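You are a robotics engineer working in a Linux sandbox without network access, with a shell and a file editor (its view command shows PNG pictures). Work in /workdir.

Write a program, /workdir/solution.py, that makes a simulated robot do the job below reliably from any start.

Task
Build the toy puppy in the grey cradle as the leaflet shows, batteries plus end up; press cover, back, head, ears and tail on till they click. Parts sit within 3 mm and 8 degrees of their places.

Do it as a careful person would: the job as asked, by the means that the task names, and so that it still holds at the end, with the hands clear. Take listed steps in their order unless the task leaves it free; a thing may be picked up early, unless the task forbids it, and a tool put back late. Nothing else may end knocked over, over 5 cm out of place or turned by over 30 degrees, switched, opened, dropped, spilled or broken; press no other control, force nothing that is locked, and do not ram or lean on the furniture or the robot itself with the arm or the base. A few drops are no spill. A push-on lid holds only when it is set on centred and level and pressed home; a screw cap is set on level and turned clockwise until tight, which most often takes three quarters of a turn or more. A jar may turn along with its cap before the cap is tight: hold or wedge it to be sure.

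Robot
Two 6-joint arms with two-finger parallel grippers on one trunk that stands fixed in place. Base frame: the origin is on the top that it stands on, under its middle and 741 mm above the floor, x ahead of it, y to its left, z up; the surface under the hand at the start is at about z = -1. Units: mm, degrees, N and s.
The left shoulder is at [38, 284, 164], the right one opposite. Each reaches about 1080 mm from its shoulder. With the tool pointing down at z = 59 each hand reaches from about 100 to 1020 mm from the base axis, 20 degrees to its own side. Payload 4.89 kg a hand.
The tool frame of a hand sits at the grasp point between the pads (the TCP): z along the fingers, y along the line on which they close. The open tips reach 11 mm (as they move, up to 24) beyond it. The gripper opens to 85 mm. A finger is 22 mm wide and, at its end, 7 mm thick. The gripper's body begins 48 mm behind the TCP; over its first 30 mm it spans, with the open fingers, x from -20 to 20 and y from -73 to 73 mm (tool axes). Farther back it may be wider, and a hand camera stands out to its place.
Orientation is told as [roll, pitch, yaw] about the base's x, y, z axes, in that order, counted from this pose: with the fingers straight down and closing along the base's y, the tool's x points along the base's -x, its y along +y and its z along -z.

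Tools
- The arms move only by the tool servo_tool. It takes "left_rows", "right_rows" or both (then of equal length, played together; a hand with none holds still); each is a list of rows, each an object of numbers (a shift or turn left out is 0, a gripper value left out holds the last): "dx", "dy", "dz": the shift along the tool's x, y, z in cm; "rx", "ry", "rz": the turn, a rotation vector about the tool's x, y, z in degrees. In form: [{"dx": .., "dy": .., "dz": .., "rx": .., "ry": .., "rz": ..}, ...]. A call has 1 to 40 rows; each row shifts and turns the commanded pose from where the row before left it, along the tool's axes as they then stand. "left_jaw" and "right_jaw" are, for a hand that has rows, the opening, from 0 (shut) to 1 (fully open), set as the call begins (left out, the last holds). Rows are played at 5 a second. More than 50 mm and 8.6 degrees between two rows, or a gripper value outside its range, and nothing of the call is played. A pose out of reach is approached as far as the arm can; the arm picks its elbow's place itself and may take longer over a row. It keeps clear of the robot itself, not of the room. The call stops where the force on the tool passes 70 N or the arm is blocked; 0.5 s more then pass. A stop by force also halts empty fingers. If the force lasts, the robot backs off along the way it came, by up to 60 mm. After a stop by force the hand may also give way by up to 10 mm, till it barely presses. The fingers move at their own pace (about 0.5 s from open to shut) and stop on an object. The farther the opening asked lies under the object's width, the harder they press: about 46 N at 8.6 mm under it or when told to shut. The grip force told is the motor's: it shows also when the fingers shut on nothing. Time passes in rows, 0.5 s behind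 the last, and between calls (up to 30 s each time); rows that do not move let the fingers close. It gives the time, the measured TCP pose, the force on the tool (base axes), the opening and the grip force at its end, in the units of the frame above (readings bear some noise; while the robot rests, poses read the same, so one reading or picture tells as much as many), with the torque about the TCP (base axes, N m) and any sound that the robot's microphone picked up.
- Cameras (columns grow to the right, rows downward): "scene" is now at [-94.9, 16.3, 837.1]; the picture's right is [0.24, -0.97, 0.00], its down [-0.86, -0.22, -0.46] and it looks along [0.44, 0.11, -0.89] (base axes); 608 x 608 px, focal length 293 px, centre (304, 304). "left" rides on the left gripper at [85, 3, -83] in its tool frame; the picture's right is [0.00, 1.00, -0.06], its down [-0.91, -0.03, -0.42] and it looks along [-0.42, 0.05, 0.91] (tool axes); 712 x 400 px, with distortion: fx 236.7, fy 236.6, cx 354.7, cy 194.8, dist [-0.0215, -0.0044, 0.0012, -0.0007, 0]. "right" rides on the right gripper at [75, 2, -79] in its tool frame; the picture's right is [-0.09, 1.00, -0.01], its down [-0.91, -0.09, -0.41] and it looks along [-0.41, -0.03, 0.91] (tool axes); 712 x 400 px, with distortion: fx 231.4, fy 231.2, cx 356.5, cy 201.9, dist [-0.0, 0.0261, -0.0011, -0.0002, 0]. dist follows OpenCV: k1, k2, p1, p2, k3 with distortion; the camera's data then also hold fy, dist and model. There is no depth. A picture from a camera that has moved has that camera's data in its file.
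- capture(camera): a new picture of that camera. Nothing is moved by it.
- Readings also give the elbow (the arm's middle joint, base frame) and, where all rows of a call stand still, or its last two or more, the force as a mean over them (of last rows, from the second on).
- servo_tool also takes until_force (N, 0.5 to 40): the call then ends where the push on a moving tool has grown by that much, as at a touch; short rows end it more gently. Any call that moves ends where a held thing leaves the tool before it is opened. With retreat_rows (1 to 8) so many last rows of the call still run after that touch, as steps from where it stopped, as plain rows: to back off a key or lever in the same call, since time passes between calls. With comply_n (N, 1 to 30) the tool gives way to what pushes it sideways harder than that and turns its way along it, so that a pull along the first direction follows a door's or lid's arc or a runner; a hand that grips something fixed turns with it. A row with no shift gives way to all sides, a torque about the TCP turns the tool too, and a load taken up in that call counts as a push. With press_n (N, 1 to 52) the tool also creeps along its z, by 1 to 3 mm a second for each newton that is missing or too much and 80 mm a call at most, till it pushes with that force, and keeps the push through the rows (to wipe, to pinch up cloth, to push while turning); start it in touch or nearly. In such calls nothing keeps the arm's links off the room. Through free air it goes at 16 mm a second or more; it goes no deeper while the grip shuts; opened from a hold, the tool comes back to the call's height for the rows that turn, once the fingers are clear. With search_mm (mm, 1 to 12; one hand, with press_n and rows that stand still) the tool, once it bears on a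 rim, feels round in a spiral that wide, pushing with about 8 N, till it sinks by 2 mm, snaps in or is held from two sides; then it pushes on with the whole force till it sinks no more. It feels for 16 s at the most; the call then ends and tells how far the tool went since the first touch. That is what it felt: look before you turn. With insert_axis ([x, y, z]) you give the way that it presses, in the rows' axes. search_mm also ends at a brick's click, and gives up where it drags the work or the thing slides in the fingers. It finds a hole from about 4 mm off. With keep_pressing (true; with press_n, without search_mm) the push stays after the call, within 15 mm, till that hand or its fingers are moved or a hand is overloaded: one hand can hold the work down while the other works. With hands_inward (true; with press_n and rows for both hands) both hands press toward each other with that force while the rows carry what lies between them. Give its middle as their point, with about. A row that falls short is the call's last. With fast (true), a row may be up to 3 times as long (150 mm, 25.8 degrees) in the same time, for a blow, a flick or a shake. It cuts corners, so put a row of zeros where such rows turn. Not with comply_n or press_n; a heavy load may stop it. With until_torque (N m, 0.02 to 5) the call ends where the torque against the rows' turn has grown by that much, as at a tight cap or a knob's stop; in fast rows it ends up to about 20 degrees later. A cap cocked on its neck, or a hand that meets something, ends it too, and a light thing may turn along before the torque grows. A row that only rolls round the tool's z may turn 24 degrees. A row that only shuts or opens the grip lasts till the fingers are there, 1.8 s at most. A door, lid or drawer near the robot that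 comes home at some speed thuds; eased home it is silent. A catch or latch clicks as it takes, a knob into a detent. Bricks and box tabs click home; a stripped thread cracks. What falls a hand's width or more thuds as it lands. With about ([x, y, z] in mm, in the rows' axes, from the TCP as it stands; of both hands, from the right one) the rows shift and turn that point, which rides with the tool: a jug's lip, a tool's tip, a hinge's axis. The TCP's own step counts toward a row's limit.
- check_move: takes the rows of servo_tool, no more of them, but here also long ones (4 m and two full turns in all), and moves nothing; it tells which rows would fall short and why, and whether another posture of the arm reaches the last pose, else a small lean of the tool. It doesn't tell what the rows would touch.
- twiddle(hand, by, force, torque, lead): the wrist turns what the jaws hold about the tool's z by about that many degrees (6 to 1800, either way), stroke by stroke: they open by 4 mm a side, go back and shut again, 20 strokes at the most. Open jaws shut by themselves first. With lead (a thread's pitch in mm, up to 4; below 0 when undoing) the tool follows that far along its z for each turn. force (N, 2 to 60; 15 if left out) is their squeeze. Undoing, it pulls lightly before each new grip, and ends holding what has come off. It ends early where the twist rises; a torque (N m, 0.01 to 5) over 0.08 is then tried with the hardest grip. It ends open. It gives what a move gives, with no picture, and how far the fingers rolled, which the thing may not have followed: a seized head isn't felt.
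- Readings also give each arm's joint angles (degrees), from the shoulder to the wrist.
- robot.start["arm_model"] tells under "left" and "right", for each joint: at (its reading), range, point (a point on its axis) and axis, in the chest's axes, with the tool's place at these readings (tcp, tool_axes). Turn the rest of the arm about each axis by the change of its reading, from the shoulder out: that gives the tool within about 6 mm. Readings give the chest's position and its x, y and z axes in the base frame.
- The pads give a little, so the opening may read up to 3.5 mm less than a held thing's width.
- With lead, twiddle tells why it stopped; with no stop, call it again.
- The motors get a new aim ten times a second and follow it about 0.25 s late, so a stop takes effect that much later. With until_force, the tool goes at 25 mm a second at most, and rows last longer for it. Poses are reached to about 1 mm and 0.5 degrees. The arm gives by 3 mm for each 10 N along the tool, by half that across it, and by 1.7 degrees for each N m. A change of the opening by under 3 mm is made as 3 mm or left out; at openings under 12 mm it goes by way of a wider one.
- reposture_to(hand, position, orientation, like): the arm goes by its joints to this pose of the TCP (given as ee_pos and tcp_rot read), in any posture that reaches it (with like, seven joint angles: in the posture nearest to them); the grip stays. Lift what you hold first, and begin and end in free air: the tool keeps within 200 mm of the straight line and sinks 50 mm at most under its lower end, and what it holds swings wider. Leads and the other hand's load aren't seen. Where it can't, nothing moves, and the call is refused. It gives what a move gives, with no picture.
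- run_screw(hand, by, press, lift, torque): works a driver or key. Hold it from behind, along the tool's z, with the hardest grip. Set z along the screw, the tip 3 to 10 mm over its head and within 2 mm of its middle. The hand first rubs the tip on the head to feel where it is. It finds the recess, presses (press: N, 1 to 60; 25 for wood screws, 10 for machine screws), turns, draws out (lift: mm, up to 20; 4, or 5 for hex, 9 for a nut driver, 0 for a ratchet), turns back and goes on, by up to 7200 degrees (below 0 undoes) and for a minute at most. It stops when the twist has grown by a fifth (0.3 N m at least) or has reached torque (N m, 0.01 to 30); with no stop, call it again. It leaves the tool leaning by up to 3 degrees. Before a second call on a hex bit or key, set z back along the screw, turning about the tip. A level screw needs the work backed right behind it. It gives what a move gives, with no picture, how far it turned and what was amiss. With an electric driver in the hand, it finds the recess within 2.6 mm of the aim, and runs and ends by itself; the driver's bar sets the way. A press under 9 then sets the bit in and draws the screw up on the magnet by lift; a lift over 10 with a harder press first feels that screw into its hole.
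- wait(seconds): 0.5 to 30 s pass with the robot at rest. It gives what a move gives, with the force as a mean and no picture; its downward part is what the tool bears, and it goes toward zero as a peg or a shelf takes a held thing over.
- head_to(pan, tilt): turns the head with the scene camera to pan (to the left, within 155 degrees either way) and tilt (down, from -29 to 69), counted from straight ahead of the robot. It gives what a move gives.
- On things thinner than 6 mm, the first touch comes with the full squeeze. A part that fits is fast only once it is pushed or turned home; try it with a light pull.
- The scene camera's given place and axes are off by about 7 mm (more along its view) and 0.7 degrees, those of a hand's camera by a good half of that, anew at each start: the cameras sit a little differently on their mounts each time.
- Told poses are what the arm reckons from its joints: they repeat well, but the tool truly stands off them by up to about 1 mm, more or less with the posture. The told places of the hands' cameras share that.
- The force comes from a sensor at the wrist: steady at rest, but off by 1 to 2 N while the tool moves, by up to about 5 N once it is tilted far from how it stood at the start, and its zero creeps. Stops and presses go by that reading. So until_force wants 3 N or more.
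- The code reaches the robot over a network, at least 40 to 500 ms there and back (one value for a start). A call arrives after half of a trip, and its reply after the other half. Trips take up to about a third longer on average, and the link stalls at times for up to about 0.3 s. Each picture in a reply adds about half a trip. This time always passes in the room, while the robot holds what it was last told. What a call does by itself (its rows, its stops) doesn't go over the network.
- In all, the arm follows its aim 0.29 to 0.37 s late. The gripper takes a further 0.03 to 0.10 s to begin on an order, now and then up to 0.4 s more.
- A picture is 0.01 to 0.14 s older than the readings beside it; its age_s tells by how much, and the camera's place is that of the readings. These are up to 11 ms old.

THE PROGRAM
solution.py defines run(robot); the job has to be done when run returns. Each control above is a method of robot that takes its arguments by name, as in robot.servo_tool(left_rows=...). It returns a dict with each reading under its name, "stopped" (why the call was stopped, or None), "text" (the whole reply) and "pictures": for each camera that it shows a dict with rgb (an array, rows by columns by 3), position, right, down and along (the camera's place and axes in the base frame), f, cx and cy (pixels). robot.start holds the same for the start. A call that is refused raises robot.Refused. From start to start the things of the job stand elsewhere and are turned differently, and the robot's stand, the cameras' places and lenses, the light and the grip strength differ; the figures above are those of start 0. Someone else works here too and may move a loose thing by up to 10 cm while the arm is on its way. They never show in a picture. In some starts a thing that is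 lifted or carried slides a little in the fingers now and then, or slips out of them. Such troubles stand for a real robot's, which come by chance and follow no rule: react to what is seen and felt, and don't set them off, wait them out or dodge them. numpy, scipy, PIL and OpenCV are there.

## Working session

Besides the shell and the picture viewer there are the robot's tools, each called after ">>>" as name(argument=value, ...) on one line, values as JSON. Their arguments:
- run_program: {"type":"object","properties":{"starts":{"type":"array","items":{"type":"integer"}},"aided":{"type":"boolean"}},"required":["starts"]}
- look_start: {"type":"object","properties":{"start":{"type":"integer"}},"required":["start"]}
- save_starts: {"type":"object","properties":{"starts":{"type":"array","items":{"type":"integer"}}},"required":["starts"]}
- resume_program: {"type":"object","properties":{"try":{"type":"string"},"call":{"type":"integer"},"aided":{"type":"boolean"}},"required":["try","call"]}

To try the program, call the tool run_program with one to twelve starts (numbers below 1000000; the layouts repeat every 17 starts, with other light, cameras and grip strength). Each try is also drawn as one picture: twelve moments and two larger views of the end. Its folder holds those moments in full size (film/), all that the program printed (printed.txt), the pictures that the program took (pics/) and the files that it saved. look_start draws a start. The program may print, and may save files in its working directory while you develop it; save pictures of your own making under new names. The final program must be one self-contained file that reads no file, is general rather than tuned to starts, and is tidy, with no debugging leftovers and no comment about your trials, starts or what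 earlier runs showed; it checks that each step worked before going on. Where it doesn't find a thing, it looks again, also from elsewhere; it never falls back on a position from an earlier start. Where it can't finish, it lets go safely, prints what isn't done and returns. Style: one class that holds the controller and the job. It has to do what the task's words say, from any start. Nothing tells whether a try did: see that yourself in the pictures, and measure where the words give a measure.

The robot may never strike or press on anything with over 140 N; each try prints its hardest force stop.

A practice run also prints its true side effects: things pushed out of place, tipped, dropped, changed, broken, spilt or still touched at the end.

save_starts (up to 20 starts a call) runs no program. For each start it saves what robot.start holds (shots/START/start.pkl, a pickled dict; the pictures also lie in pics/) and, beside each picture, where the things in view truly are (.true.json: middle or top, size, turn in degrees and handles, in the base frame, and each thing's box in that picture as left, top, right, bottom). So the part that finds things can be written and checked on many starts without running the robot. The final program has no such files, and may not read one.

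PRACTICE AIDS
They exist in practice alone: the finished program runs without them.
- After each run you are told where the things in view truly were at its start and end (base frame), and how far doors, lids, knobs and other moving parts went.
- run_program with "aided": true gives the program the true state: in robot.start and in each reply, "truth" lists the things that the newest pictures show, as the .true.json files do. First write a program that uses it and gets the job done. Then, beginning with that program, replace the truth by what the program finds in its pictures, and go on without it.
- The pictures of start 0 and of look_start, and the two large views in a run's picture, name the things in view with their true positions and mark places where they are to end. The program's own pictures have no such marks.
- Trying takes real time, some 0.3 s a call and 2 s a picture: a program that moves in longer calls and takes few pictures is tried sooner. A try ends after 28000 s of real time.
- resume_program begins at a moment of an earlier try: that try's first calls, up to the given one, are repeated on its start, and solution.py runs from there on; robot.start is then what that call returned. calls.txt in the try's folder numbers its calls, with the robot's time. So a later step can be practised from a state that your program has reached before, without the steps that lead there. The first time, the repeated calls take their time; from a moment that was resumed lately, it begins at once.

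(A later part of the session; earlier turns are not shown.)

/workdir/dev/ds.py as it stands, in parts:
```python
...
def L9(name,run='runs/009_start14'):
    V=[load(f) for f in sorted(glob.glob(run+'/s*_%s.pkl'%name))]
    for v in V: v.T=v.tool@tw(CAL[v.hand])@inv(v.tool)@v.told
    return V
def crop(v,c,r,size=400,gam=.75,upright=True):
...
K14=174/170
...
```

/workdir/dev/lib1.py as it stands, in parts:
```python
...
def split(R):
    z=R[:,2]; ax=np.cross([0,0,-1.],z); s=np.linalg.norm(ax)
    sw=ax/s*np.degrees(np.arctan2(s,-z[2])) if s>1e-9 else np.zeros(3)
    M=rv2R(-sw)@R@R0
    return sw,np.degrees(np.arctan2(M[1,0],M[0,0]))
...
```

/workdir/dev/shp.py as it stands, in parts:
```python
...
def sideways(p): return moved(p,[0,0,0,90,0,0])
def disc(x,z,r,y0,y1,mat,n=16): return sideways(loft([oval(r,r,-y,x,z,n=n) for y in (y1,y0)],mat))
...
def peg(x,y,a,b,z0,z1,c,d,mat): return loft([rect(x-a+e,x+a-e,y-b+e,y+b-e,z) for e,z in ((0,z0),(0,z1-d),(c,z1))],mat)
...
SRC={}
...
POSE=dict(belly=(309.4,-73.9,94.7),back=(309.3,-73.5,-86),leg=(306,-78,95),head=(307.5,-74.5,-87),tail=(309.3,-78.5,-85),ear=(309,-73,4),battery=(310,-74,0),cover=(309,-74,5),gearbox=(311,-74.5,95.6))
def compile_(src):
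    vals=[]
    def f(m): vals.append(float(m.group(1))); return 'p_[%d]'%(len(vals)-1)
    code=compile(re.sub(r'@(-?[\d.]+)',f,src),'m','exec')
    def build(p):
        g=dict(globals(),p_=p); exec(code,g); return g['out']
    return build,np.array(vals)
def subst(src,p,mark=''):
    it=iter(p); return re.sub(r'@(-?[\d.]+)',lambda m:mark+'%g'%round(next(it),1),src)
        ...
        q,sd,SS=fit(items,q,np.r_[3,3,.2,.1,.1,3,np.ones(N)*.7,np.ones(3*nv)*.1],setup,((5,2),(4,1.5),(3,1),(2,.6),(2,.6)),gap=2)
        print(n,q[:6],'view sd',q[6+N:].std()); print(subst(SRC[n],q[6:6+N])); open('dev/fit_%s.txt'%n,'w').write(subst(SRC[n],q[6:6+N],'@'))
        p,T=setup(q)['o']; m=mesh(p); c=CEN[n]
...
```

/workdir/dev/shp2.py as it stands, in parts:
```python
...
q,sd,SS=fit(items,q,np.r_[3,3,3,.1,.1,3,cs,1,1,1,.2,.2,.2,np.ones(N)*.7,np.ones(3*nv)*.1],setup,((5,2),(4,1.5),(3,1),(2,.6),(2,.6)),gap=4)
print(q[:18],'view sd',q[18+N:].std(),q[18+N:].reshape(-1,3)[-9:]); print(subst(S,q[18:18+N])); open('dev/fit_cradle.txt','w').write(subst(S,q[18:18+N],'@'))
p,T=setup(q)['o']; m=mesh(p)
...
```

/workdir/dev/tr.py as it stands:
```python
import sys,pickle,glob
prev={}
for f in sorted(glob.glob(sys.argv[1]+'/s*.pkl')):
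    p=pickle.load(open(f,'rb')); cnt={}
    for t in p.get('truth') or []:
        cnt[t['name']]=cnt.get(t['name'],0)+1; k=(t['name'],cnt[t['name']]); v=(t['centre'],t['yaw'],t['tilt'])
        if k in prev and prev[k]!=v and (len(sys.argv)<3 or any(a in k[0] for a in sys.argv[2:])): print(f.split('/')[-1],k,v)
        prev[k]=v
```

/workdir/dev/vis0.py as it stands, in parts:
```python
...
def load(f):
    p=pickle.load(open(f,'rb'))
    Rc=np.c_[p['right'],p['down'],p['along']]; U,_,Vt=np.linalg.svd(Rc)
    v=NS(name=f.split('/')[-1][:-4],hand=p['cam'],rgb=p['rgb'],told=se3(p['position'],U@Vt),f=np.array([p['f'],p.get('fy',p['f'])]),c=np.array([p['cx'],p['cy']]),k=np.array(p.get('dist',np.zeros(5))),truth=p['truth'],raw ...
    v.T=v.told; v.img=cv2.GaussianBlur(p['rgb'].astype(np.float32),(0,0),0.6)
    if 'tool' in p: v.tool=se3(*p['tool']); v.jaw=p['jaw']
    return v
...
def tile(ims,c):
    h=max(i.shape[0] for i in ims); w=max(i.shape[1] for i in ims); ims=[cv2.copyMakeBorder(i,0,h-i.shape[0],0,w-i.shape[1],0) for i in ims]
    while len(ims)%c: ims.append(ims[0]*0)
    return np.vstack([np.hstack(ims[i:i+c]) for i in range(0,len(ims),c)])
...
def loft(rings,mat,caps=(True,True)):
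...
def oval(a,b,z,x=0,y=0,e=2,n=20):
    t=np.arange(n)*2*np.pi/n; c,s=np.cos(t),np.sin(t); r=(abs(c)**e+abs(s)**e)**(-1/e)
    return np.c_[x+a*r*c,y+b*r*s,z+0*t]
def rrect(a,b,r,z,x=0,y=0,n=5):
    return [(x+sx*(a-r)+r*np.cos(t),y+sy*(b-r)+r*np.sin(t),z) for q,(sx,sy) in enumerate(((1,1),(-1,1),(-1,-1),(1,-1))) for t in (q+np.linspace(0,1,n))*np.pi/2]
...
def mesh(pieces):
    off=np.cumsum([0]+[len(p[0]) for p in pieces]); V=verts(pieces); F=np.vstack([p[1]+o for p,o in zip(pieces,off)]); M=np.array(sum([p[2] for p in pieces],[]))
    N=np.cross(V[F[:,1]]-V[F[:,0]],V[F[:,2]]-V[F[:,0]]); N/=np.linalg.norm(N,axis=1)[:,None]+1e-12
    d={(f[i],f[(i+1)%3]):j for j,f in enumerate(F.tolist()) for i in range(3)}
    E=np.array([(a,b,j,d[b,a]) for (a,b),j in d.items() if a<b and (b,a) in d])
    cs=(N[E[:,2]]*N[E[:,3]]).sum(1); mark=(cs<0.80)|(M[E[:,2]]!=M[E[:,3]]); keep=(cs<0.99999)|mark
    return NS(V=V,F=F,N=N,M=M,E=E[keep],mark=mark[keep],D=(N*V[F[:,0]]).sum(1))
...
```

View /workdir/v/a.png

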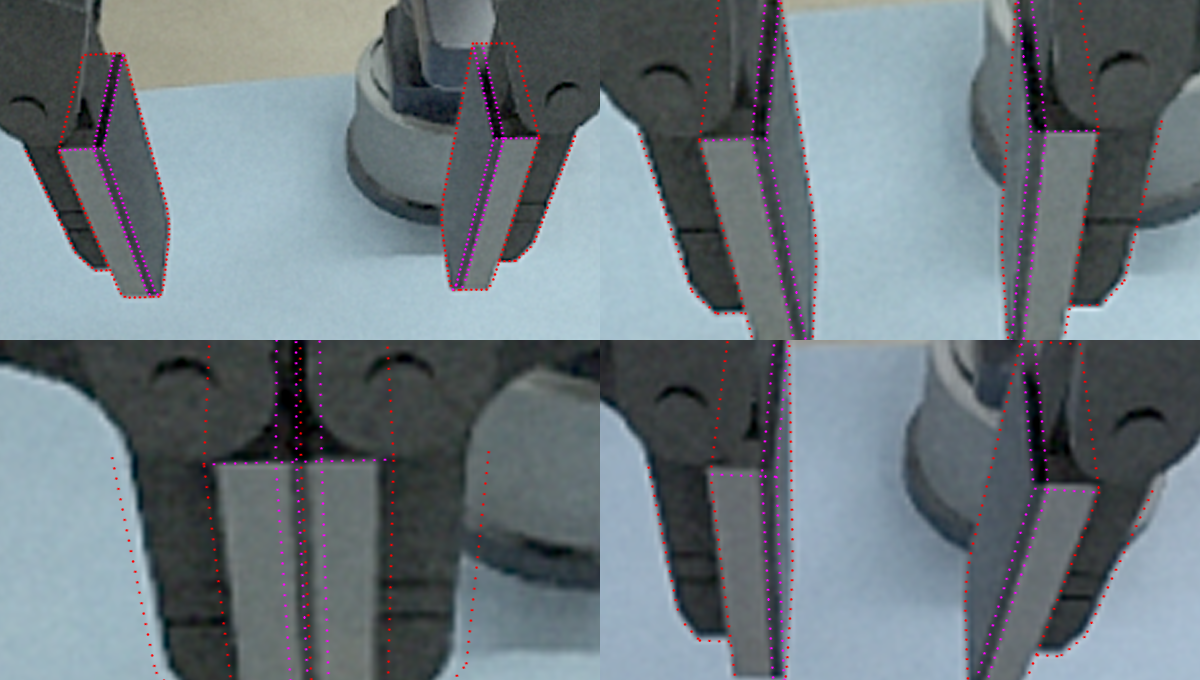

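```bash
cd /workdir && cat > dev/shp4.py <<'E'
from shp import *
cr=compile_(open('dev/fit_cradle.txt').read()); CR=mesh(cr[0](cr[1])); TC=se3((309.45,-73.88,-2.75),rot([0,0,94.72])*K14)
S={n:open('dev/fit_%s.txt'%n).read() for n in SRC}
S['belly']=S['belly'].replace('@29.1,@51.9,@4.4,@16.6','@30,@52,@4.4,@17.5').replace('@4.5,@35.7,@3.1,@40.3; bz=@36.9','@5.3,@37,@2.8,@41.2; bz=@37.8').replace('@35.1','@36').replace('fl=@3.2','fl=@3')
S['leg']='''
r,t,c,hz=@15,@6,@2,@62; st=@5.8; sc=@2
out=[sideways(loft([oval(q,q,y,0,hz,n=24) for q,y in ((r-c,-t),(r,c-t),(r,t-c),(r-c,t))],'t'))]
out+=[loft([rrect(a,st,sc,z,n=2) for a,z in ((@9.3,15),(@11.8,52))],'t',(True,False))]
py=@-10.3
out+=[disc(0,hz,@4,py,-t,'t',12),disc(0,hz,@6.7,@-12.3,py,'t')]
px=@5
out+=[loft([oval(a,b,z,px,e=3,n=24) for a,b,z in ((@16.5,@10.8,0),(@17.1,@11.4,3),(@17,@11.2,8),(@15,@9.5,12.5),(@12.4,@7,@15.3))],'w')]
'''
S['back']='''
a,b,r,h=@85,@29,@12,@62
out=[loft([rrect(a-e,b-e,max(r-e*.5,2),z) for e,z in ((0,0),(0,@48),(@1.2,53),(@3.8,57.5),(@7.5,60.5),(@13,h))],'t')]
out+=[peg(@55,0,@7,@7,h,@84,@2,@3,'t'),peg(@-60,0,@4,@4,h,@70,@1.2,@2,'t')]
spots=((@-8,@26,@13),(@-24,@33,@8),(@22,@15,@6))
out+=[disc(x,z,r,-b-.1-.01*r,b+.1+.01*r,'b',24) for x,z,r in spots]
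'''
S['gearbox']=S['gearbox'].replace("@-3.5,@61.6,@8,10,@22.3","@-3.5,@59.5,@8,10,@20.5").replace('@-22.5,@-8.4,@-13.4,@12.6,@71.1,@79.8','@-22.5,@-8.4,@-13,@13,@73,@78.5')
POSE.update(leg=(307.7,-77.9,94.8),head=(308.7,-74.6,-87),tail=(309.8,-78.5,-85),battery=(310.5,-74,0),gearbox=(311.3,-74.9,95.7))
for n in sys.argv[1].split(','):
    V=L9('m'+n); build,p0=compile_(S[n]); x,y,yaw=POSE[n]; nv=len(V); N=len(p0)
    for v in V: v.T0=v.T
    last=[None,None]
    def setup(q):
        for i,v in enumerate(V): v.T=se3(q[6+N+3*i:9+N+3*i])@v.T0
        if last[0] is None or (last[0]!=q[6:6+N]).any(): last[:]=q[6:6+N].copy(),build(q[6:6+N])
        return {'o':(last[1],se3((x+q[0],y+q[1],39.25+q[2]),rot([q[3],q[4],0])@rot([0,0,yaw+q[5]])*K14)),'c':(CR,TC)}
    q=np.r_[np.zeros(6),p0,np.zeros(3*nv)]; items=[(v,'o',['c']) for v in V]
    q,sd,SS=fit(items,q,np.r_[3,3,0,.1,.1,3,np.ones(N)*.7,np.ones(3*nv)*.05],setup,((4,1.5),(3,1),(2,.6),(2,.6)),gap=2,verbose=False)
    print(n,q[:6],'w',np.concatenate([s[2].w for s in SS]).mean()); print(subst(S[n],q[6:6+N])); open('dev/fit2_%s.txt'%n,'w').write(subst(S[n],q[6:6+N],'@'))
E
export OMP_NUM_THREADS=1; (python3 dev/shp4.py belly,gearbox > /tmp/o1 2>&1 &) ; python3 dev/shp4.py leg,head,back; sleep 20; cat /tmp/o1; ls runs/004_start0 | tr '\n' ' '; python3 dev/tr.py runs/009_start14 | grep -i collar
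```

```text
leg [ 0.03  0.04  0.   -0.02 -0.    0.04] w 0.5310222522527627

r,t,c,hz=15,6,2,61.7; st=5.4; sc=2
out=[sideways(loft([oval(q,q,y,0,hz,n=24) for q,y in ((r-c,-t),(r,c-t),(r,t-c),(r-c,t))],'t'))]
out+=[loft([rrect(a,st,sc,z,n=2) for a,z in ((9.4,15),(11.9,52))],'t',(True,False))]
py=-10.3
out+=[disc(0,hz,4.1,py,-t,'t',12),disc(0,hz,6.8,-12.2,py,'t')]
px=4.9
out+=[loft([oval(a,b,z,px,e=3,n=24) for a,b,z in ((16.8,10.9,0),(17.1,11.6,3),(17,11.2,8),(14.7,9.3,12.5),(11.8,7,14.8))],'w')]

head [ 0.04 -0.06  0.    0.03 -0.03  0.02] w 0.4909246238843566

h=44.8; e=3
out=[loft([oval(a,b,z,e=e,n=28) for a,b,z in ((19,19.4,0),(25.3,24.6,7),(27.5,26.6,15),(27.3,27.1,23),(27.1,27,31),(24.8,25.9,39),(20.4,23.2,h))],'t')]
ex,ey,ea,eb,ez,ec,ed=-3,13,2.5,4.1,51.7,1,1.7
out+=[peg(ex,y,ea,eb,h,ez,ec,ed,'t') for y in (ey,-ey)]
out+=[moved(loft([oval(a,b,x,0,z,e=3) for a,b,z,x in ((16.3,11.8,14.5,24),(14.9,11.4,14.8,38),(12.6,9.2,14.8,45.1))],'w'),[0,0,0,69.282,69.282,69.282])]
ix,iy,iz,ir=24.1,10.5,32.6,5
out+=[ball(46.3,0,19.7,5,'k')]+[ball(ix,y,iz,ir,'k') for y in (iy,-iy)]

back [-0.09  0.02  0.   -0.02 -0.01  0.22] w 0.6585337291925383

a,b,r,h=84.9,28.9,11.6,61.9
out=[loft([rrect(a-e,b-e,max(r-e*.5,2),z) for e,z in ((0,0),(0,45.2),(1.8,53),(4.5,57.5),(7.3,60.5),(12.2,h))],'t')]
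out+=[peg(55.1,0,7,7,h,83.9,2,3,'t'),peg(-59.9,0,4,4,h,69.8,1.2,1.9,'t')]
spots=((-8,26,12.9),(-24,32.9,8),(21.9,15,5.9))
out+=[disc(x,z,r,-b-.1-.01*r,b+.1+.01*r,'b',24) for x,z,r in spots]

belly [-0.12  0.25  0.   -0.05  0.04  0.47] w 0.5674486177414461

a,b,r,t=85,29,12.3,3.1
notch=(29.8,52,4.4,17.3,2.4,4.1)
o,i=rim(a,b,r,*notch),rim(a-t,b-t,r-t,*notch)
fl=3.9; pr,p1,p2,pt=4.5,38.6,2.3,41.3; bz=37.6; hx,hy,hr=-62.9,8.6,7.7; tx,tw_,tz,t0,t1=25,6,35.8,23.2,25.6; by=18.8; ew=8;e0,e1=79.1,81.6
out=[loft([o*[1,1,0],o,i,i*[1,1,0]+[0,0,fl]],'w'),box(-73.9,-52.1,-by,by,fl,bz,'k')]
out+=[loft([oval(r,r,z,x,n=16) for r,z in ((pr,fl),(pr,p1),(p2,pt))],'w') for x in (-16.5,16.6)]
out+=[loft([oval(hr,hr,bz+z,hx,y) for z in (0,.05)],'h') for y in (hy,-hy)]
out+=[turned(p,q) for q in (0,180) for p in (box(tx-tw_,tx+tw_,t0,t1,fl,tz,'w'),box(-tx-tw_,-tx+tw_,t0,t1,fl,tz,'w'),box(e0,e1,-ew,ew,fl,tz,'w'))]

gearbox [ 0.09  0.11  0.    0.01 -0.26  0.08] w 0.4513202544749223

by,br=12.8,4.2; ty=9.5; fy=13.2
out=[disc(x,z,br,-by,by,'o',8) for x,z in ((-49.5,39.8),(-45.5,63.8),(2.5,71.8),(21.5,69.7),(43.5,59.8),(50,35.9),(35.4,13.9),(16.5,8))]
out+=[slab([(7.8,7.4),(38.5,14.1),(45.4,23.4),(50.4,44.2),(49.7,56.9),(37.5,64.7),(29.7,71.2),(-1.2,75.4),(-8.1,73.4),(-36,69.8),(-42.5,69.7),(-50.8,59.6),(-47.5,35.9),(7,38)],-ty,ty,'o')]
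out+=[box(-46.5,8,-fy,fy,0,36.4,'o'),box(-22.5,-8.5,-13.5,12.7,73.7,78.7,'o')]
wx,wz=23.6,39.9
out+=[disc(wx,wz,25.3,-11.9,0,'o',20),disc(wx,wz,18.3,-14.9,0,'o',20),disc(wx,wz,6.4,-17.7,0,'g'),disc(-18.5,56.2,14.7,-12.9,0,'o'),disc(-41.6,48.1,6.9,-14.1,0,'o',12)]
out+=[disc(32.8,30.4,13.2,0,12.3,'o'),disc(-34.5,49.9,11.4,0,12.7,'o'),disc(-3.4,59.7,7.9,10,19.4,'p',12),box(-11.6,6.8,10,15.6,68.9,69.4,'p'),box(18.9,27.6,10,22.2,50.9,63.9,'o'),box(8,18.5,10,21,52.3,65.3,'m')]

calls.txt film film.png pics printed.txt s000_empty.pkl s001_bellyshell_above.pkl s002_bellyshell_at.pkl s003_bellyshell_held.pkl s004_bellyshell_0_0.pkl s005_bellyshell_45_0.pkl s006_bellyshell_90_0.pkl s007_bellyshell_135_0.pkl s008_bellyshell_90_40.pkl s009_bellyshell_90_75.pkl s010_bellyshell_45_55.pkl s011_bellyshell_0_55.pkl s012_testedgearbox_above.pkl s013_testedgearbox_at.pkl s014_testedgearbox_held.pkl s015_testedgearbox_0_0.pkl s016_testedgearbox_45_0.pkl s017_testedgearbox_90_0.pkl s018_testedgearbox_135_0.pkl s019_testedgearbox_90_40.pkl s020_testedgearbox_90_75.pkl s021_testedgearbox_45_55.pkl s022_testedgearbox_0_55.pkl s023_backshell_above.pkl s024_backshell_at.pkl s025_backshell_held.pkl s026_backshell_0_0.pkl s027_backshell_45_0.pkl s028_backshell_90_0.pkl s029_backshell_135_0.pkl s030_backshell_90_40.pkl s031_backshell_90_75.pkl s032_backshell_45_55.pkl s033_backshell_0_55.pkl s034_puppyhead_above.pkl s035_puppyhead_at.pkl s036_puppyhead_held.pkl s037_puppyhead_0_0.pkl s038_puppyhead_45_0.pkl s039_puppyhead_90_0.pkl s040_puppyhead_135_0.pkl s041_puppyhead_90_40.pkl s042_puppyhead_90_75.pkl s043_puppyhead_45_55.pkl s044_puppyhead_0_55.pkl s045_empty.pkl s046_greenbattery_above.pkl s047_greenbattery_at.pkl s048_greenbattery_held.pkl s049_greenbattery_0_0.pkl s050_greenbattery_45_0.pkl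 s051_greenbattery_90_0.pkl s052_greenbattery_135_0.pkl s053_greenbattery_90_40.pkl s054_greenbattery_90_75.pkl s055_greenbattery_45_55.pkl s056_greenbattery_0_55.pkl s057_leftleg_above.pkl s058_leftleg_at.pkl s059_leftleg_held.pkl s060_leftleg_0_0.pkl s061_leftleg_45_0.pkl s062_leftleg_90_0.pkl s063_leftleg_135_0.pkl s064_leftleg_90_40.pkl s065_leftleg_90_75.pkl s066_leftleg_45_55.pkl s067_leftleg_0_55.pkl s068_rightleg_above.pkl s069_rightleg_at.pkl s070_rightleg_held.pkl s071_rightleg_0_0.pkl s072_rightleg_45_0.pkl s073_rightleg_90_0.pkl s074_rightleg_135_0.pkl s075_rightleg_90_40.pkl s076_rightleg_90_75.pkl s077_rightleg_45_55.pkl s078_rightleg_0_55.pkl s079_redcollar_above.pkl s080_redcollar_at.pkl s081_redcollar_held.pkl s082_redcollar_0_0.pkl s083_redcollar_45_0.pkl s084_redcollar_90_0.pkl s085_redcollar_135_0.pkl s086_redcollar_90_40.pkl s087_redcollar_90_75.pkl s088_redcollar_45_55.pkl s089_redcollar_0_55.pkl s090_batterycover_above.pkl s091_batterycover_at.pkl s092_batterycover_held.pkl s093_batterycover_0_0.pkl s094_batterycover_45_0.pkl s095_batterycover_90_0.pkl s096_batterycover_135_0.pkl s097_batterycover_90_40.pkl s098_batterycover_90_75.pkl s099_batterycover_45_55.pkl s100_batterycover_0_55.pkl s101_brownear_above.pkl s102_brownear_at.pkl s103_brownear_held.pkl s104_brownear_0_0.pkl s105_brownear_45_0.pkl s106_brownear_90_0.pkl s107_brownear_135_0.pkl s108_brownear_90_40.pkl s109_brownear_90_75.pkl s110_brownear_45_55.pkl s111_brownear_0_55.pkl s112_puppytail_above.pkl s113_puppytail_at.pkl s114_puppytail_held.pkl s115_puppytail_0_0.pkl s116_puppytail_45_0.pkl s117_puppytail_90_0.pkl s118_puppytail_135_0.pkl s119_puppytail_90_40.pkl s120_puppytail_90_75.pkl s121_puppytail_45_55.pkl s122_puppytail_0_55.pkl solution.py s046_traycollar.pkl ('left leg', 2) ([341.0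, -287.0, 33.0], -132.0, 0)
s048_gripcollar.pkl ('red collar', 1) ([468.0, -392.0, -1.0], 58.0, 0)
s048_gripcollar.pkl ('battery cover', 1) ([444.0, -355.0, 4.0], -51.0, 0)
s053_gripcover.pkl ('red collar', 1) ([460.0, -422.0, -1.0], 59.0, 0)
```

```bash
cd /workdir && cat > /tmp/a.py <<'E'
import sys; sys.path.insert(0,'dev')
from ds import *
ims=[]
for f in ['runs/009_start14/s047_traycollar.pkl','runs/009_start14/s049_liftcollar.pkl']+['runs/004_start0/'+s+'.pkl' for s in 's080_redcollar_at s081_redcollar_held s082_redcollar_0_0 s086_redcollar_90_40 s087_redcollar_90_75 s098_batterycover_90_75 s099_batterycover_45_55 s042_puppyhead_90_75 s109_brownear_90_75 s120_puppytail_90_75 s020_testedgearbox_90_75 s019_testedgearbox_90_40 s021_testedgearbox_45_55'.split()]:
    v=load(f); key=[k for k in ('collar','cover','head','ear_','tail','gearbox') if k in f][0].strip('_')
    ts=[t for t in v.truth if t['name'].endswith(' '+key)]
    if not ts: print('none',f); continue
    t=max(ts,key=lambda t:t['centre'][2]); ims.append(crop(v,t['centre'],max(t['size'])*.75+4,300)[0])
cv2.imwrite('v/a.png',tile(ims,5))
E
python3 /tmp/a.py
```

```text
(no output)
```

View /workdir/v/a.png

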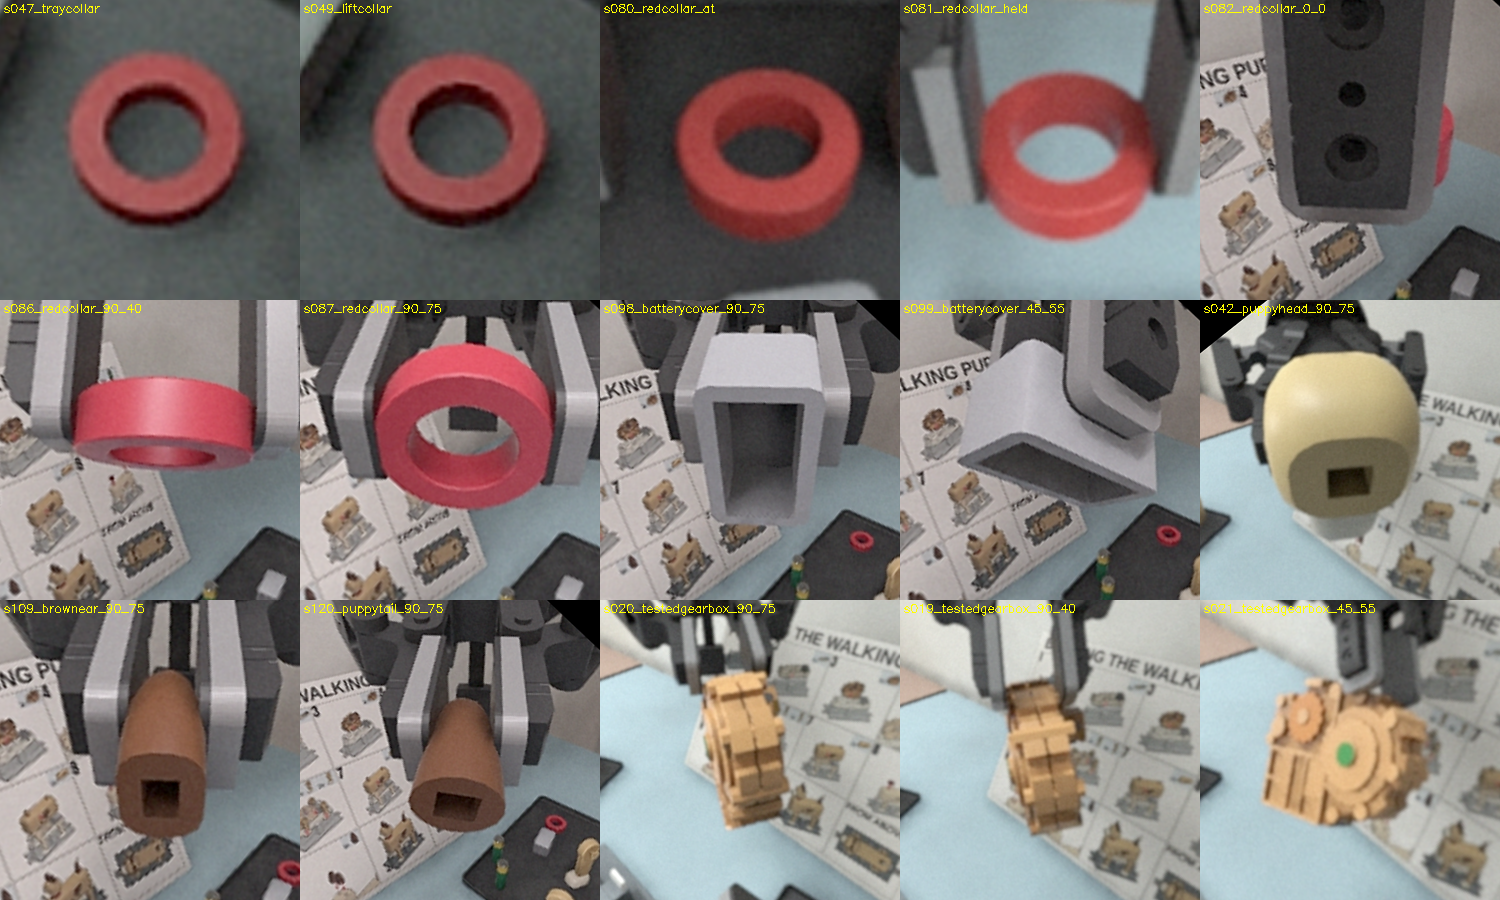

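```bash
cd /workdir && cat dev/fitreach.py | head -30; cat dev/feas.py; python3 - <<'E'
import json,glob,pickle
for s in range(17):
    f=glob.glob('shots/%d/pics/*scene.true.json'%s)[0]; t=json.load(open(f)); t=t if isinstance(t,list) else t.get('things',t)
    st=pickle.load(open('shots/%d/start.pkl'%s,'rb'))
    print(s,[(x['centre'],x['size'],x['yaw']) for x in t if 'leaflet' in x['name']],max((x['centre'][0],x['centre'][1]) for x in t if 'leaflet' not in x['name']),[[round(a) for a in st[h+'_ee_pos']+st[h+'_tcp_rot']] for h in ('left','right')])
print({x['name'] for x in t})
E
```

```text
import pickle,re,numpy as np,collections
from scipy.optimize import least_squares
D=pickle.load(open('runs/007_start0/reach.pk','rb'))
def ik(h,p,R):
    m=np.array([1,1. if h=='left' else -1,1]); p=p*m; x=R[:,0]*m; z=R[:,2]*m
    B=np.array([60,420,164.]); W2=p-242*z; d=W2-B; r=np.hypot(*d[:2])
    if r<134: return None
    a=np.arctan2(d[1],d[0])+np.arcsin(134/r); u=np.array([np.cos(a),np.sin(a),0]); n=np.array([u[1],-u[0],0])
    w=np.cross(n,z); w/=np.linalg.norm(w); W1=W2-100*w; X,Z=(W1-B)@u,(W1-B)[2]; L=np.hypot(X,Z)
    c=(L*L-425**2-392**2)/(2*425*392)
    if abs(c)>1: return None
    q3=np.arccos(c); q1=np.arctan2(X,Z)-np.arctan2(392*np.sin(q3),425+392*c)
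    q4=q1+q3+np.pi/2-np.arctan2(w@u,w[2]); q5=np.arccos(z@n); q6=np.arctan2(-x@np.cross(w,z),-x@w)
    E=B+425*(u*np.sin(q1)+np.array([0,0,np.cos(q1)]))
    return np.degrees([-a,q1,q3,q4,q5,q6]),dict(B=B*m,n=n*m,E=E*m,W1=W1*m,W2=W2*m,p=p*m,R=R,w=w*m)
def seg(a,b,c,d):
    t=np.linspace(0,1,25)[:,None]; P=a+(b-a)*t; e=d-c; s=np.clip((P-c)@e/(e@e),0,1); return np.linalg.norm(P-c-s[:,None]*e,axis=1).min()
if __name__=='__main__':
  print(ik('left',np.array([519.5,210.8,350.4]),np.diag([-1.,1,-1]))[0])
  cnt=collections.Counter(); rows=[]
  for tag,h,poses,t,ql,qr in D:
    m=re.search(r'\(row (\d+): (.*?); short by ([\d.]+) mm and ([\d.]+)',t)
    if not m: cnt[tag,t[:60]]+=1; continue
    cnt[tag,m[1],m[2]]+=1
    if int(m[1])!=len(poses) or 'meet' not in m[2]: continue
    a,b=poses[-2][0],poses[-1][0]; p=b+(a-b)/np.linalg.norm(a-b)*float(m[3]); R=poses[-1][1]
    r=ik(h,p,R)
    if r is None: continue
    q,k=r
    if tag=='self': B,n,E=k['B'],k['n'],k['E']
import sys; sys.path.insert(0,'dev')
from fitreach import *
from lib0 import *
def clear(h,p,R):
    r=ik(h,p,R)
    if r is None: return -99
    q,k=r
    if q[2]>162 or q[2]<12 or not 15<q[4]<165: return -98
    B,n,E=k['B'],k['n'],k['E']; O=B*[1,-1,1]
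    F=[(B-[0,0,164],B),(B,B+138*n),(B+138*n,E+138*n),(O-[0,0,164],O),(O,O-[138,0,0])]
    M=[(k['W1'],k['W2'],76),(k['W2'],p-130*R[:,2],76),(p-100*R[:,2],p-50*R[:,2],48),(p+R@[0,50,-50],p+R@[0,-50,-50],45),(p+R@[0,45,0],p+R@[0,-45,0],34),(p+R@[85,0,-83],p+R@[85,0,-93],30)]
    return min(seg(a,b,*f)-70-r for a,b,r in M for f in F)
for name,c,yaws,offs in [('belly',(226,416,15),[-79],(-40,0,40)),('belly',(217,340,15),[90],(-40,0,40)),('belly',(115,205,15),[83],(0,)),('ear',(209,429,10),(0,45,90,135),(0,)),('leg',(235,463,65),(0,45,90,135),(0,)),('ear',(254,458,10),(0,45,90,135),(0,)),('leg',(262,515,65),(0,45,90,135),(0,)),('ear',(203,305,10),(0,45,90,135),(0,))]:
  for yaw in yaws:
    for off in offs:
      s=f'{name} {c} {yaw} {off}'.ljust(30)
      for h in ('left','right'):
        s+=' | '
        for tilt in (-50,-35,-20,0,20,35,50):
            best=-99
            for fl in (0,180):
                R=rz(yaw)@ry(tilt)@rz(fl)@R0; p=np.array(c)+rz(yaw)@[off,0,0]-15*R[:,2]
                best=max(best,min(clear(h,p,R),clear(h,p+[0,0,40],R),clear(h,p-40*R[:,2],R)))
            s+='%4d'%best
      print(s)
0 [([636.0, 19.0, 127.0], [404.0, 185.0, 255.0], -92.0)] (464.0, -125.0) [[520, 211, 350, 0, 0, 0], [529, -361, 332, 0, 0, 0]]
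1 [] (469.0, -262.0) [[443, 522, 274, 0, 0, 0], [443, -412, 302, 0, 0, 0]]
2 [([632.0, 5.0, 132.0], [447.0, 205.0, 283.0], -79.0)] (447.0, -212.0) [[559, 48, 357, 0, 0, 0], [472, -449, 323, 0, 0, 0]]
3 [([625.0, 32.0, 136.0], [432.0, 198.0, 273.0], -100.0)] (427.0, 384.0) [[530, 185, 361, 0, 0, 0], [554, -293, 292, 0, 0, 0]]
4 [([625.0, 39.0, 119.0], [390.0, 179.0, 246.0], -91.0)] (429.0, -412.0) [[505, 362, 290, 0, 0, 0], [554, -82, 342, 0, 0, 0]]
5 [([620.0, 35.0, 118.0], [391.0, 179.0, 247.0], -87.0)] (451.0, -215.0) [[596, 163, 296, 0, 0, 0], [486, -385, 350, 0, 0, 0]]
6 [([634.0, -121.0, 123.0], [394.0, 181.0, 249.0], -90.0)] (391.0, 113.0) [[540, 250, 280, 0, 0, 0], [531, -181, 354, 0, 0, 0]]
7 [] (433.0, 454.0) [[206, 929, 258, 0, 0, 0], [388, 15, 361, 0, 0, 0]]
8 [([614.0, -204.0, 124.0], [405.0, 186.0, 256.0], -83.0)] (436.0, 298.0) [[572, 490, 284, 0, 0, 0], [546, -129, 293, 0, 0, 0]]
9 [([608.0, -94.0, 121.0], [390.0, 179.0, 246.0], -85.0)] (445.0, -234.0) [[554, 88, 360, 0, 0, 0], [478, -352, 326, 0, 0, 0]]
10 [([632.0, -135.0, 129.0], [435.0, 199.0, 275.0], -90.0)] (459.0, -337.0) [[467, -87, 264, 0, 0, 0], [209, -913, 263, 0, 0, 0]]
11 [([616.0, 85.0, 134.0], [440.0, 202.0, 278.0], -83.0)] (431.0, -182.0) [[561, -21, 334, 0, 0, 0], [425, -459, 341, 0, 0, 0]]
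12 [] (403.0, 325.0) [[456, 498, 286, 0, 0, 0], [500, -450, 347, 0, 0, 0]]
13 [] (409.0, 315.0) [[438, 490, 312, 0, 0, 0], [542, -483, 303, 0, 0, 0]]
14 [([641.0, -137.0, 116.0], [398.0, 183.0, 252.0], -89.0)] (474.0, -396.0) [[473, -44, 274, 0, 0, 0], [152, -794, 338, 0, 0, 0]]
15 [([582.0, -182.0, 119.0], [394.0, 181.0, 249.0], -84.0)] (393.0, 280.0) [[523, 327, 314, 0, 0, 0], [549, -116, 309, 0, 0, 0]]
16 [] (371.0, 480.0) [[480, 565, 273, 0, 0, 0], [653, -359, 303, 0, 0, 0]]
{'left leg', 'belly shell', 'red collar', 'green battery', 'body tray', 'tested gearbox', 'back shell', 'puppy head', 'battery cover', 'puppy tail', 'right leg'}
```

```bash
cd /workdir && python3 dev/feas.py; python3 - <<'E'
import pickle
st=pickle.load(open('shots/0/start.pkl','rb')); print(st.keys()); print({k:v for k,v in st['pictures']['left'].items() if k!='rgb'}); print({k:v for k,v in st['pictures']['scene'].items() if k!='rgb'})
p=pickle.load(open('runs/009_start14/s000_traybattery.pkl','rb')); print([t for t in p['truth'] if 'tray' in t['name']])
E
grep -m3 "row's line" runs/009_start14/printed.txt
```

```text
belly (226, 416, 15) -79 -40   |  -18 -32 -98 -98 -98 -98 -98 |  -99 -99 -99  -2  -1   1   6
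belly (226, 416, 15) -79 0     |  -43 -63 -98 -98 -98 -24  14 |  -99 -99 -99   2  11  18  22
belly (226, 416, 15) -79 40    |  -98 -98 -98 -98 -98  11  42 |  -99 -99 -99  20  33  40  42
belly (217, 340, 15) 90 -40    |   68  47   4 -98 -98 -99 -99 |   68  66  62  45  21 -99 -99
belly (217, 340, 15) 90 0      |   40  12 -24 -98 -98 -99 -98 |   40  38  32  18   0 -99 -99
belly (217, 340, 15) 90 40     |   16 -22 -98 -98 -98 -98 -52 |   19  16   8   0 -99 -99 -99
belly (115, 205, 15) 83 0      |  117 100  50 -24 -99 -99 -99 |  117 114 110  75  18 -29 -63
ear (209, 429, 10) 0 0         |  -99 -99 -99 -98  -5  41  56 |  -99 -99 -58   3  50  53 -99
ear (209, 429, 10) 45 0        |  -99 -99 -99 -98 -10  27  30 |  -56 -46 -34   3 -99 -99 -99
ear (209, 429, 10) 90 0        |  -98 -98 -98 -98 -98 -40 -17 |   -7 -12 -15 -15 -99 -99 -99
ear (209, 429, 10) 135 0       |   25  11 -98 -98 -99 -99 -98 |   25  22  19   1 -99 -99 -99
leg (235, 463, 65) 0 0         |  -99 -99 -99 -35  32  57  67 |  -89 -49  -8 -98 -99 -99 -99
leg (235, 463, 65) 45 0        |  -99 -99 -99 -17  37  47  53 |  -49 -29   0 -98 -99 -99 -99
leg (235, 463, 65) 90 0        |  -98 -98 -98 -17 -18 -14 -14 |   10  10  10 -98 -99 -99 -99
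leg (235, 463, 65) 135 0       |   47  39  16 -42 -99 -99 -99 |   47  45  40 -98 -99 -99 -99
ear (254, 458, 10) 0 0         |  -99 -99 -99 -98  32  85 101 |  -99 -83 -23  50 -99 -99 -99
ear (254, 458, 10) 45 0        |  -99 -99 -99 -98  29  78  83 |  -35 -26   3  50 -99 -99 -99
ear (254, 458, 10) 90 0        |  -98 -98 -98 -98  -5  13  24 |   29  29  29  33 -99 -99 -99
ear (254, 458, 10) 135 0       |   66  39  -2 -98 -98 -98 -98 |   66  64  59  43 -99 -99 -99
leg (262, 515, 65) 0 0         |  -99 -99 -85  16  75  99 108 |  -99 -99 -99 -99 -99 -99 -99
leg (262, 515, 65) 45 0        |  -99 -99 -99  16  83  97 104 |  -49 -16  21 -99 -99 -99 -99
leg (262, 515, 65) 90 0        |  -98 -98 -98  16  44  43  42 |   37  40  48 -99 -99 -99 -99
leg (262, 515, 65) 135 0       |   82  58  34  15 -33 -54 -61 |   82  80 -99 -99 -99 -99 -99
ear (203, 305, 10) 0 0         |  -99 -99 -99 -98  15  62  65 |  -30 -27  -4  37  59  62  65
ear (203, 305, 10) 45 0        |  -98 -98 -98 -98 -18  -7   4 |   20  18  17  18  23  29 -99
ear (203, 305, 10) 90 0        |   56  35  -8 -98 -99 -99 -98 |   56  53  50  32   7 -99 -99
ear (203, 305, 10) 135 0       |   89  75  21 -98 -99 -99 -99 |   89  87  83  37 -25 -81 -99
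dict_keys(['stopped', 'text', 'time', 'left_ee_pos', 'left_tcp_rot', 'left_contact_force', 'left_wrist_torque', 'left_grip_width', 'left_grasp_force', 'left_joint angles', 'left_elbow', 'right_ee_pos', 'right_tcp_rot', 'right_contact_force', 'right_wrist_torque', 'right_grip_width', 'right_grasp_force', 'right_joint angles', 'right_elbow', 'chest position', 'chest axes', 'head pan, tilt', 'pictures', 'arm_model'])
{'position': array([432.1, 213.2, 433. ]), 'right': array([0.0015, 0.9981, 0.0609]), 'down': array([ 0.9075, -0.027 ,  0.4192]), 'along': array([ 0.4202,  0.0546, -0.9058]), 'f': 236.7, 'cx': 354.7, 'cy': 194.8, 'fy': 236.6, 'dist': array([-0.0215, -0.0044,  0.0012, -0.0007,  0.    ]), 'model': 'radial', 'age_s': 0.026}
{'position': array([-94.9,  16.3, 837.1]), 'right': array([ 0.2439, -0.9698,  0.    ]), 'down': array([-0.8625, -0.2169, -0.4572]), 'along': array([ 0.4434,  0.1115, -0.8893]), 'f': 293.2, 'cx': 304.0, 'cy': 304.0, 'age_s': 0.045}
[{'name': 'limb tray', 'centre': [369.0, -376.0, -3.0], 'size': [253.0, 263.0, 13.0], 'yaw': -63.0, 'tilt': 0, 'foot_top_z': [-10.0, 3.0]}]
go right [309.5 -73.9  93.8] err [0.9 0.4 1.5] [ 0.  -0.1  0.1] F [-0.7, 0.1, 1.4] w 14.4 stop stopped in row 19 (right hand): the force on the tool changed by as much as was asked; the commanded pose now lies on the row's line, as far along as the tool got t 35.7 {'stopped in row 19 (right hand)': "the force on the tool changed by as much as was asked; the commanded pose now lies on the row's line, as far along as the tool got"}
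go right [309.5 -73.9 116.5] err [0.1 0.5 2.2] [-0.2 -0.2 -0.1] F [-0.8, -0.5, 1.2] w 18.8 stop stopped in row 19 (right hand): the force on the tool changed by as much as was asked; the commanded pose now lies on the row's line, as far along as the tool got t 142.9 {'stopped in row 19 (right hand)': "the force on the tool changed by as much as was asked; the commanded pose now lies on the row's line, as far along as the tool got"}
go right [ 343.  -289.    71.9] err [0.5 1.3 1.6] [0.  0.  0.1] F [-0.6, 0.7, 1.5] w 18.8 stop stopped in row 21 (right hand): the force on the tool changed by as much as was asked; the commanded pose now lies on the row's line, as far along as the tool got t 227.7 {'stopped in row 21 (right hand)': "the force on the tool changed by as much as was asked; the commanded pose now lies on the row's line, as far along as the tool got"}
```

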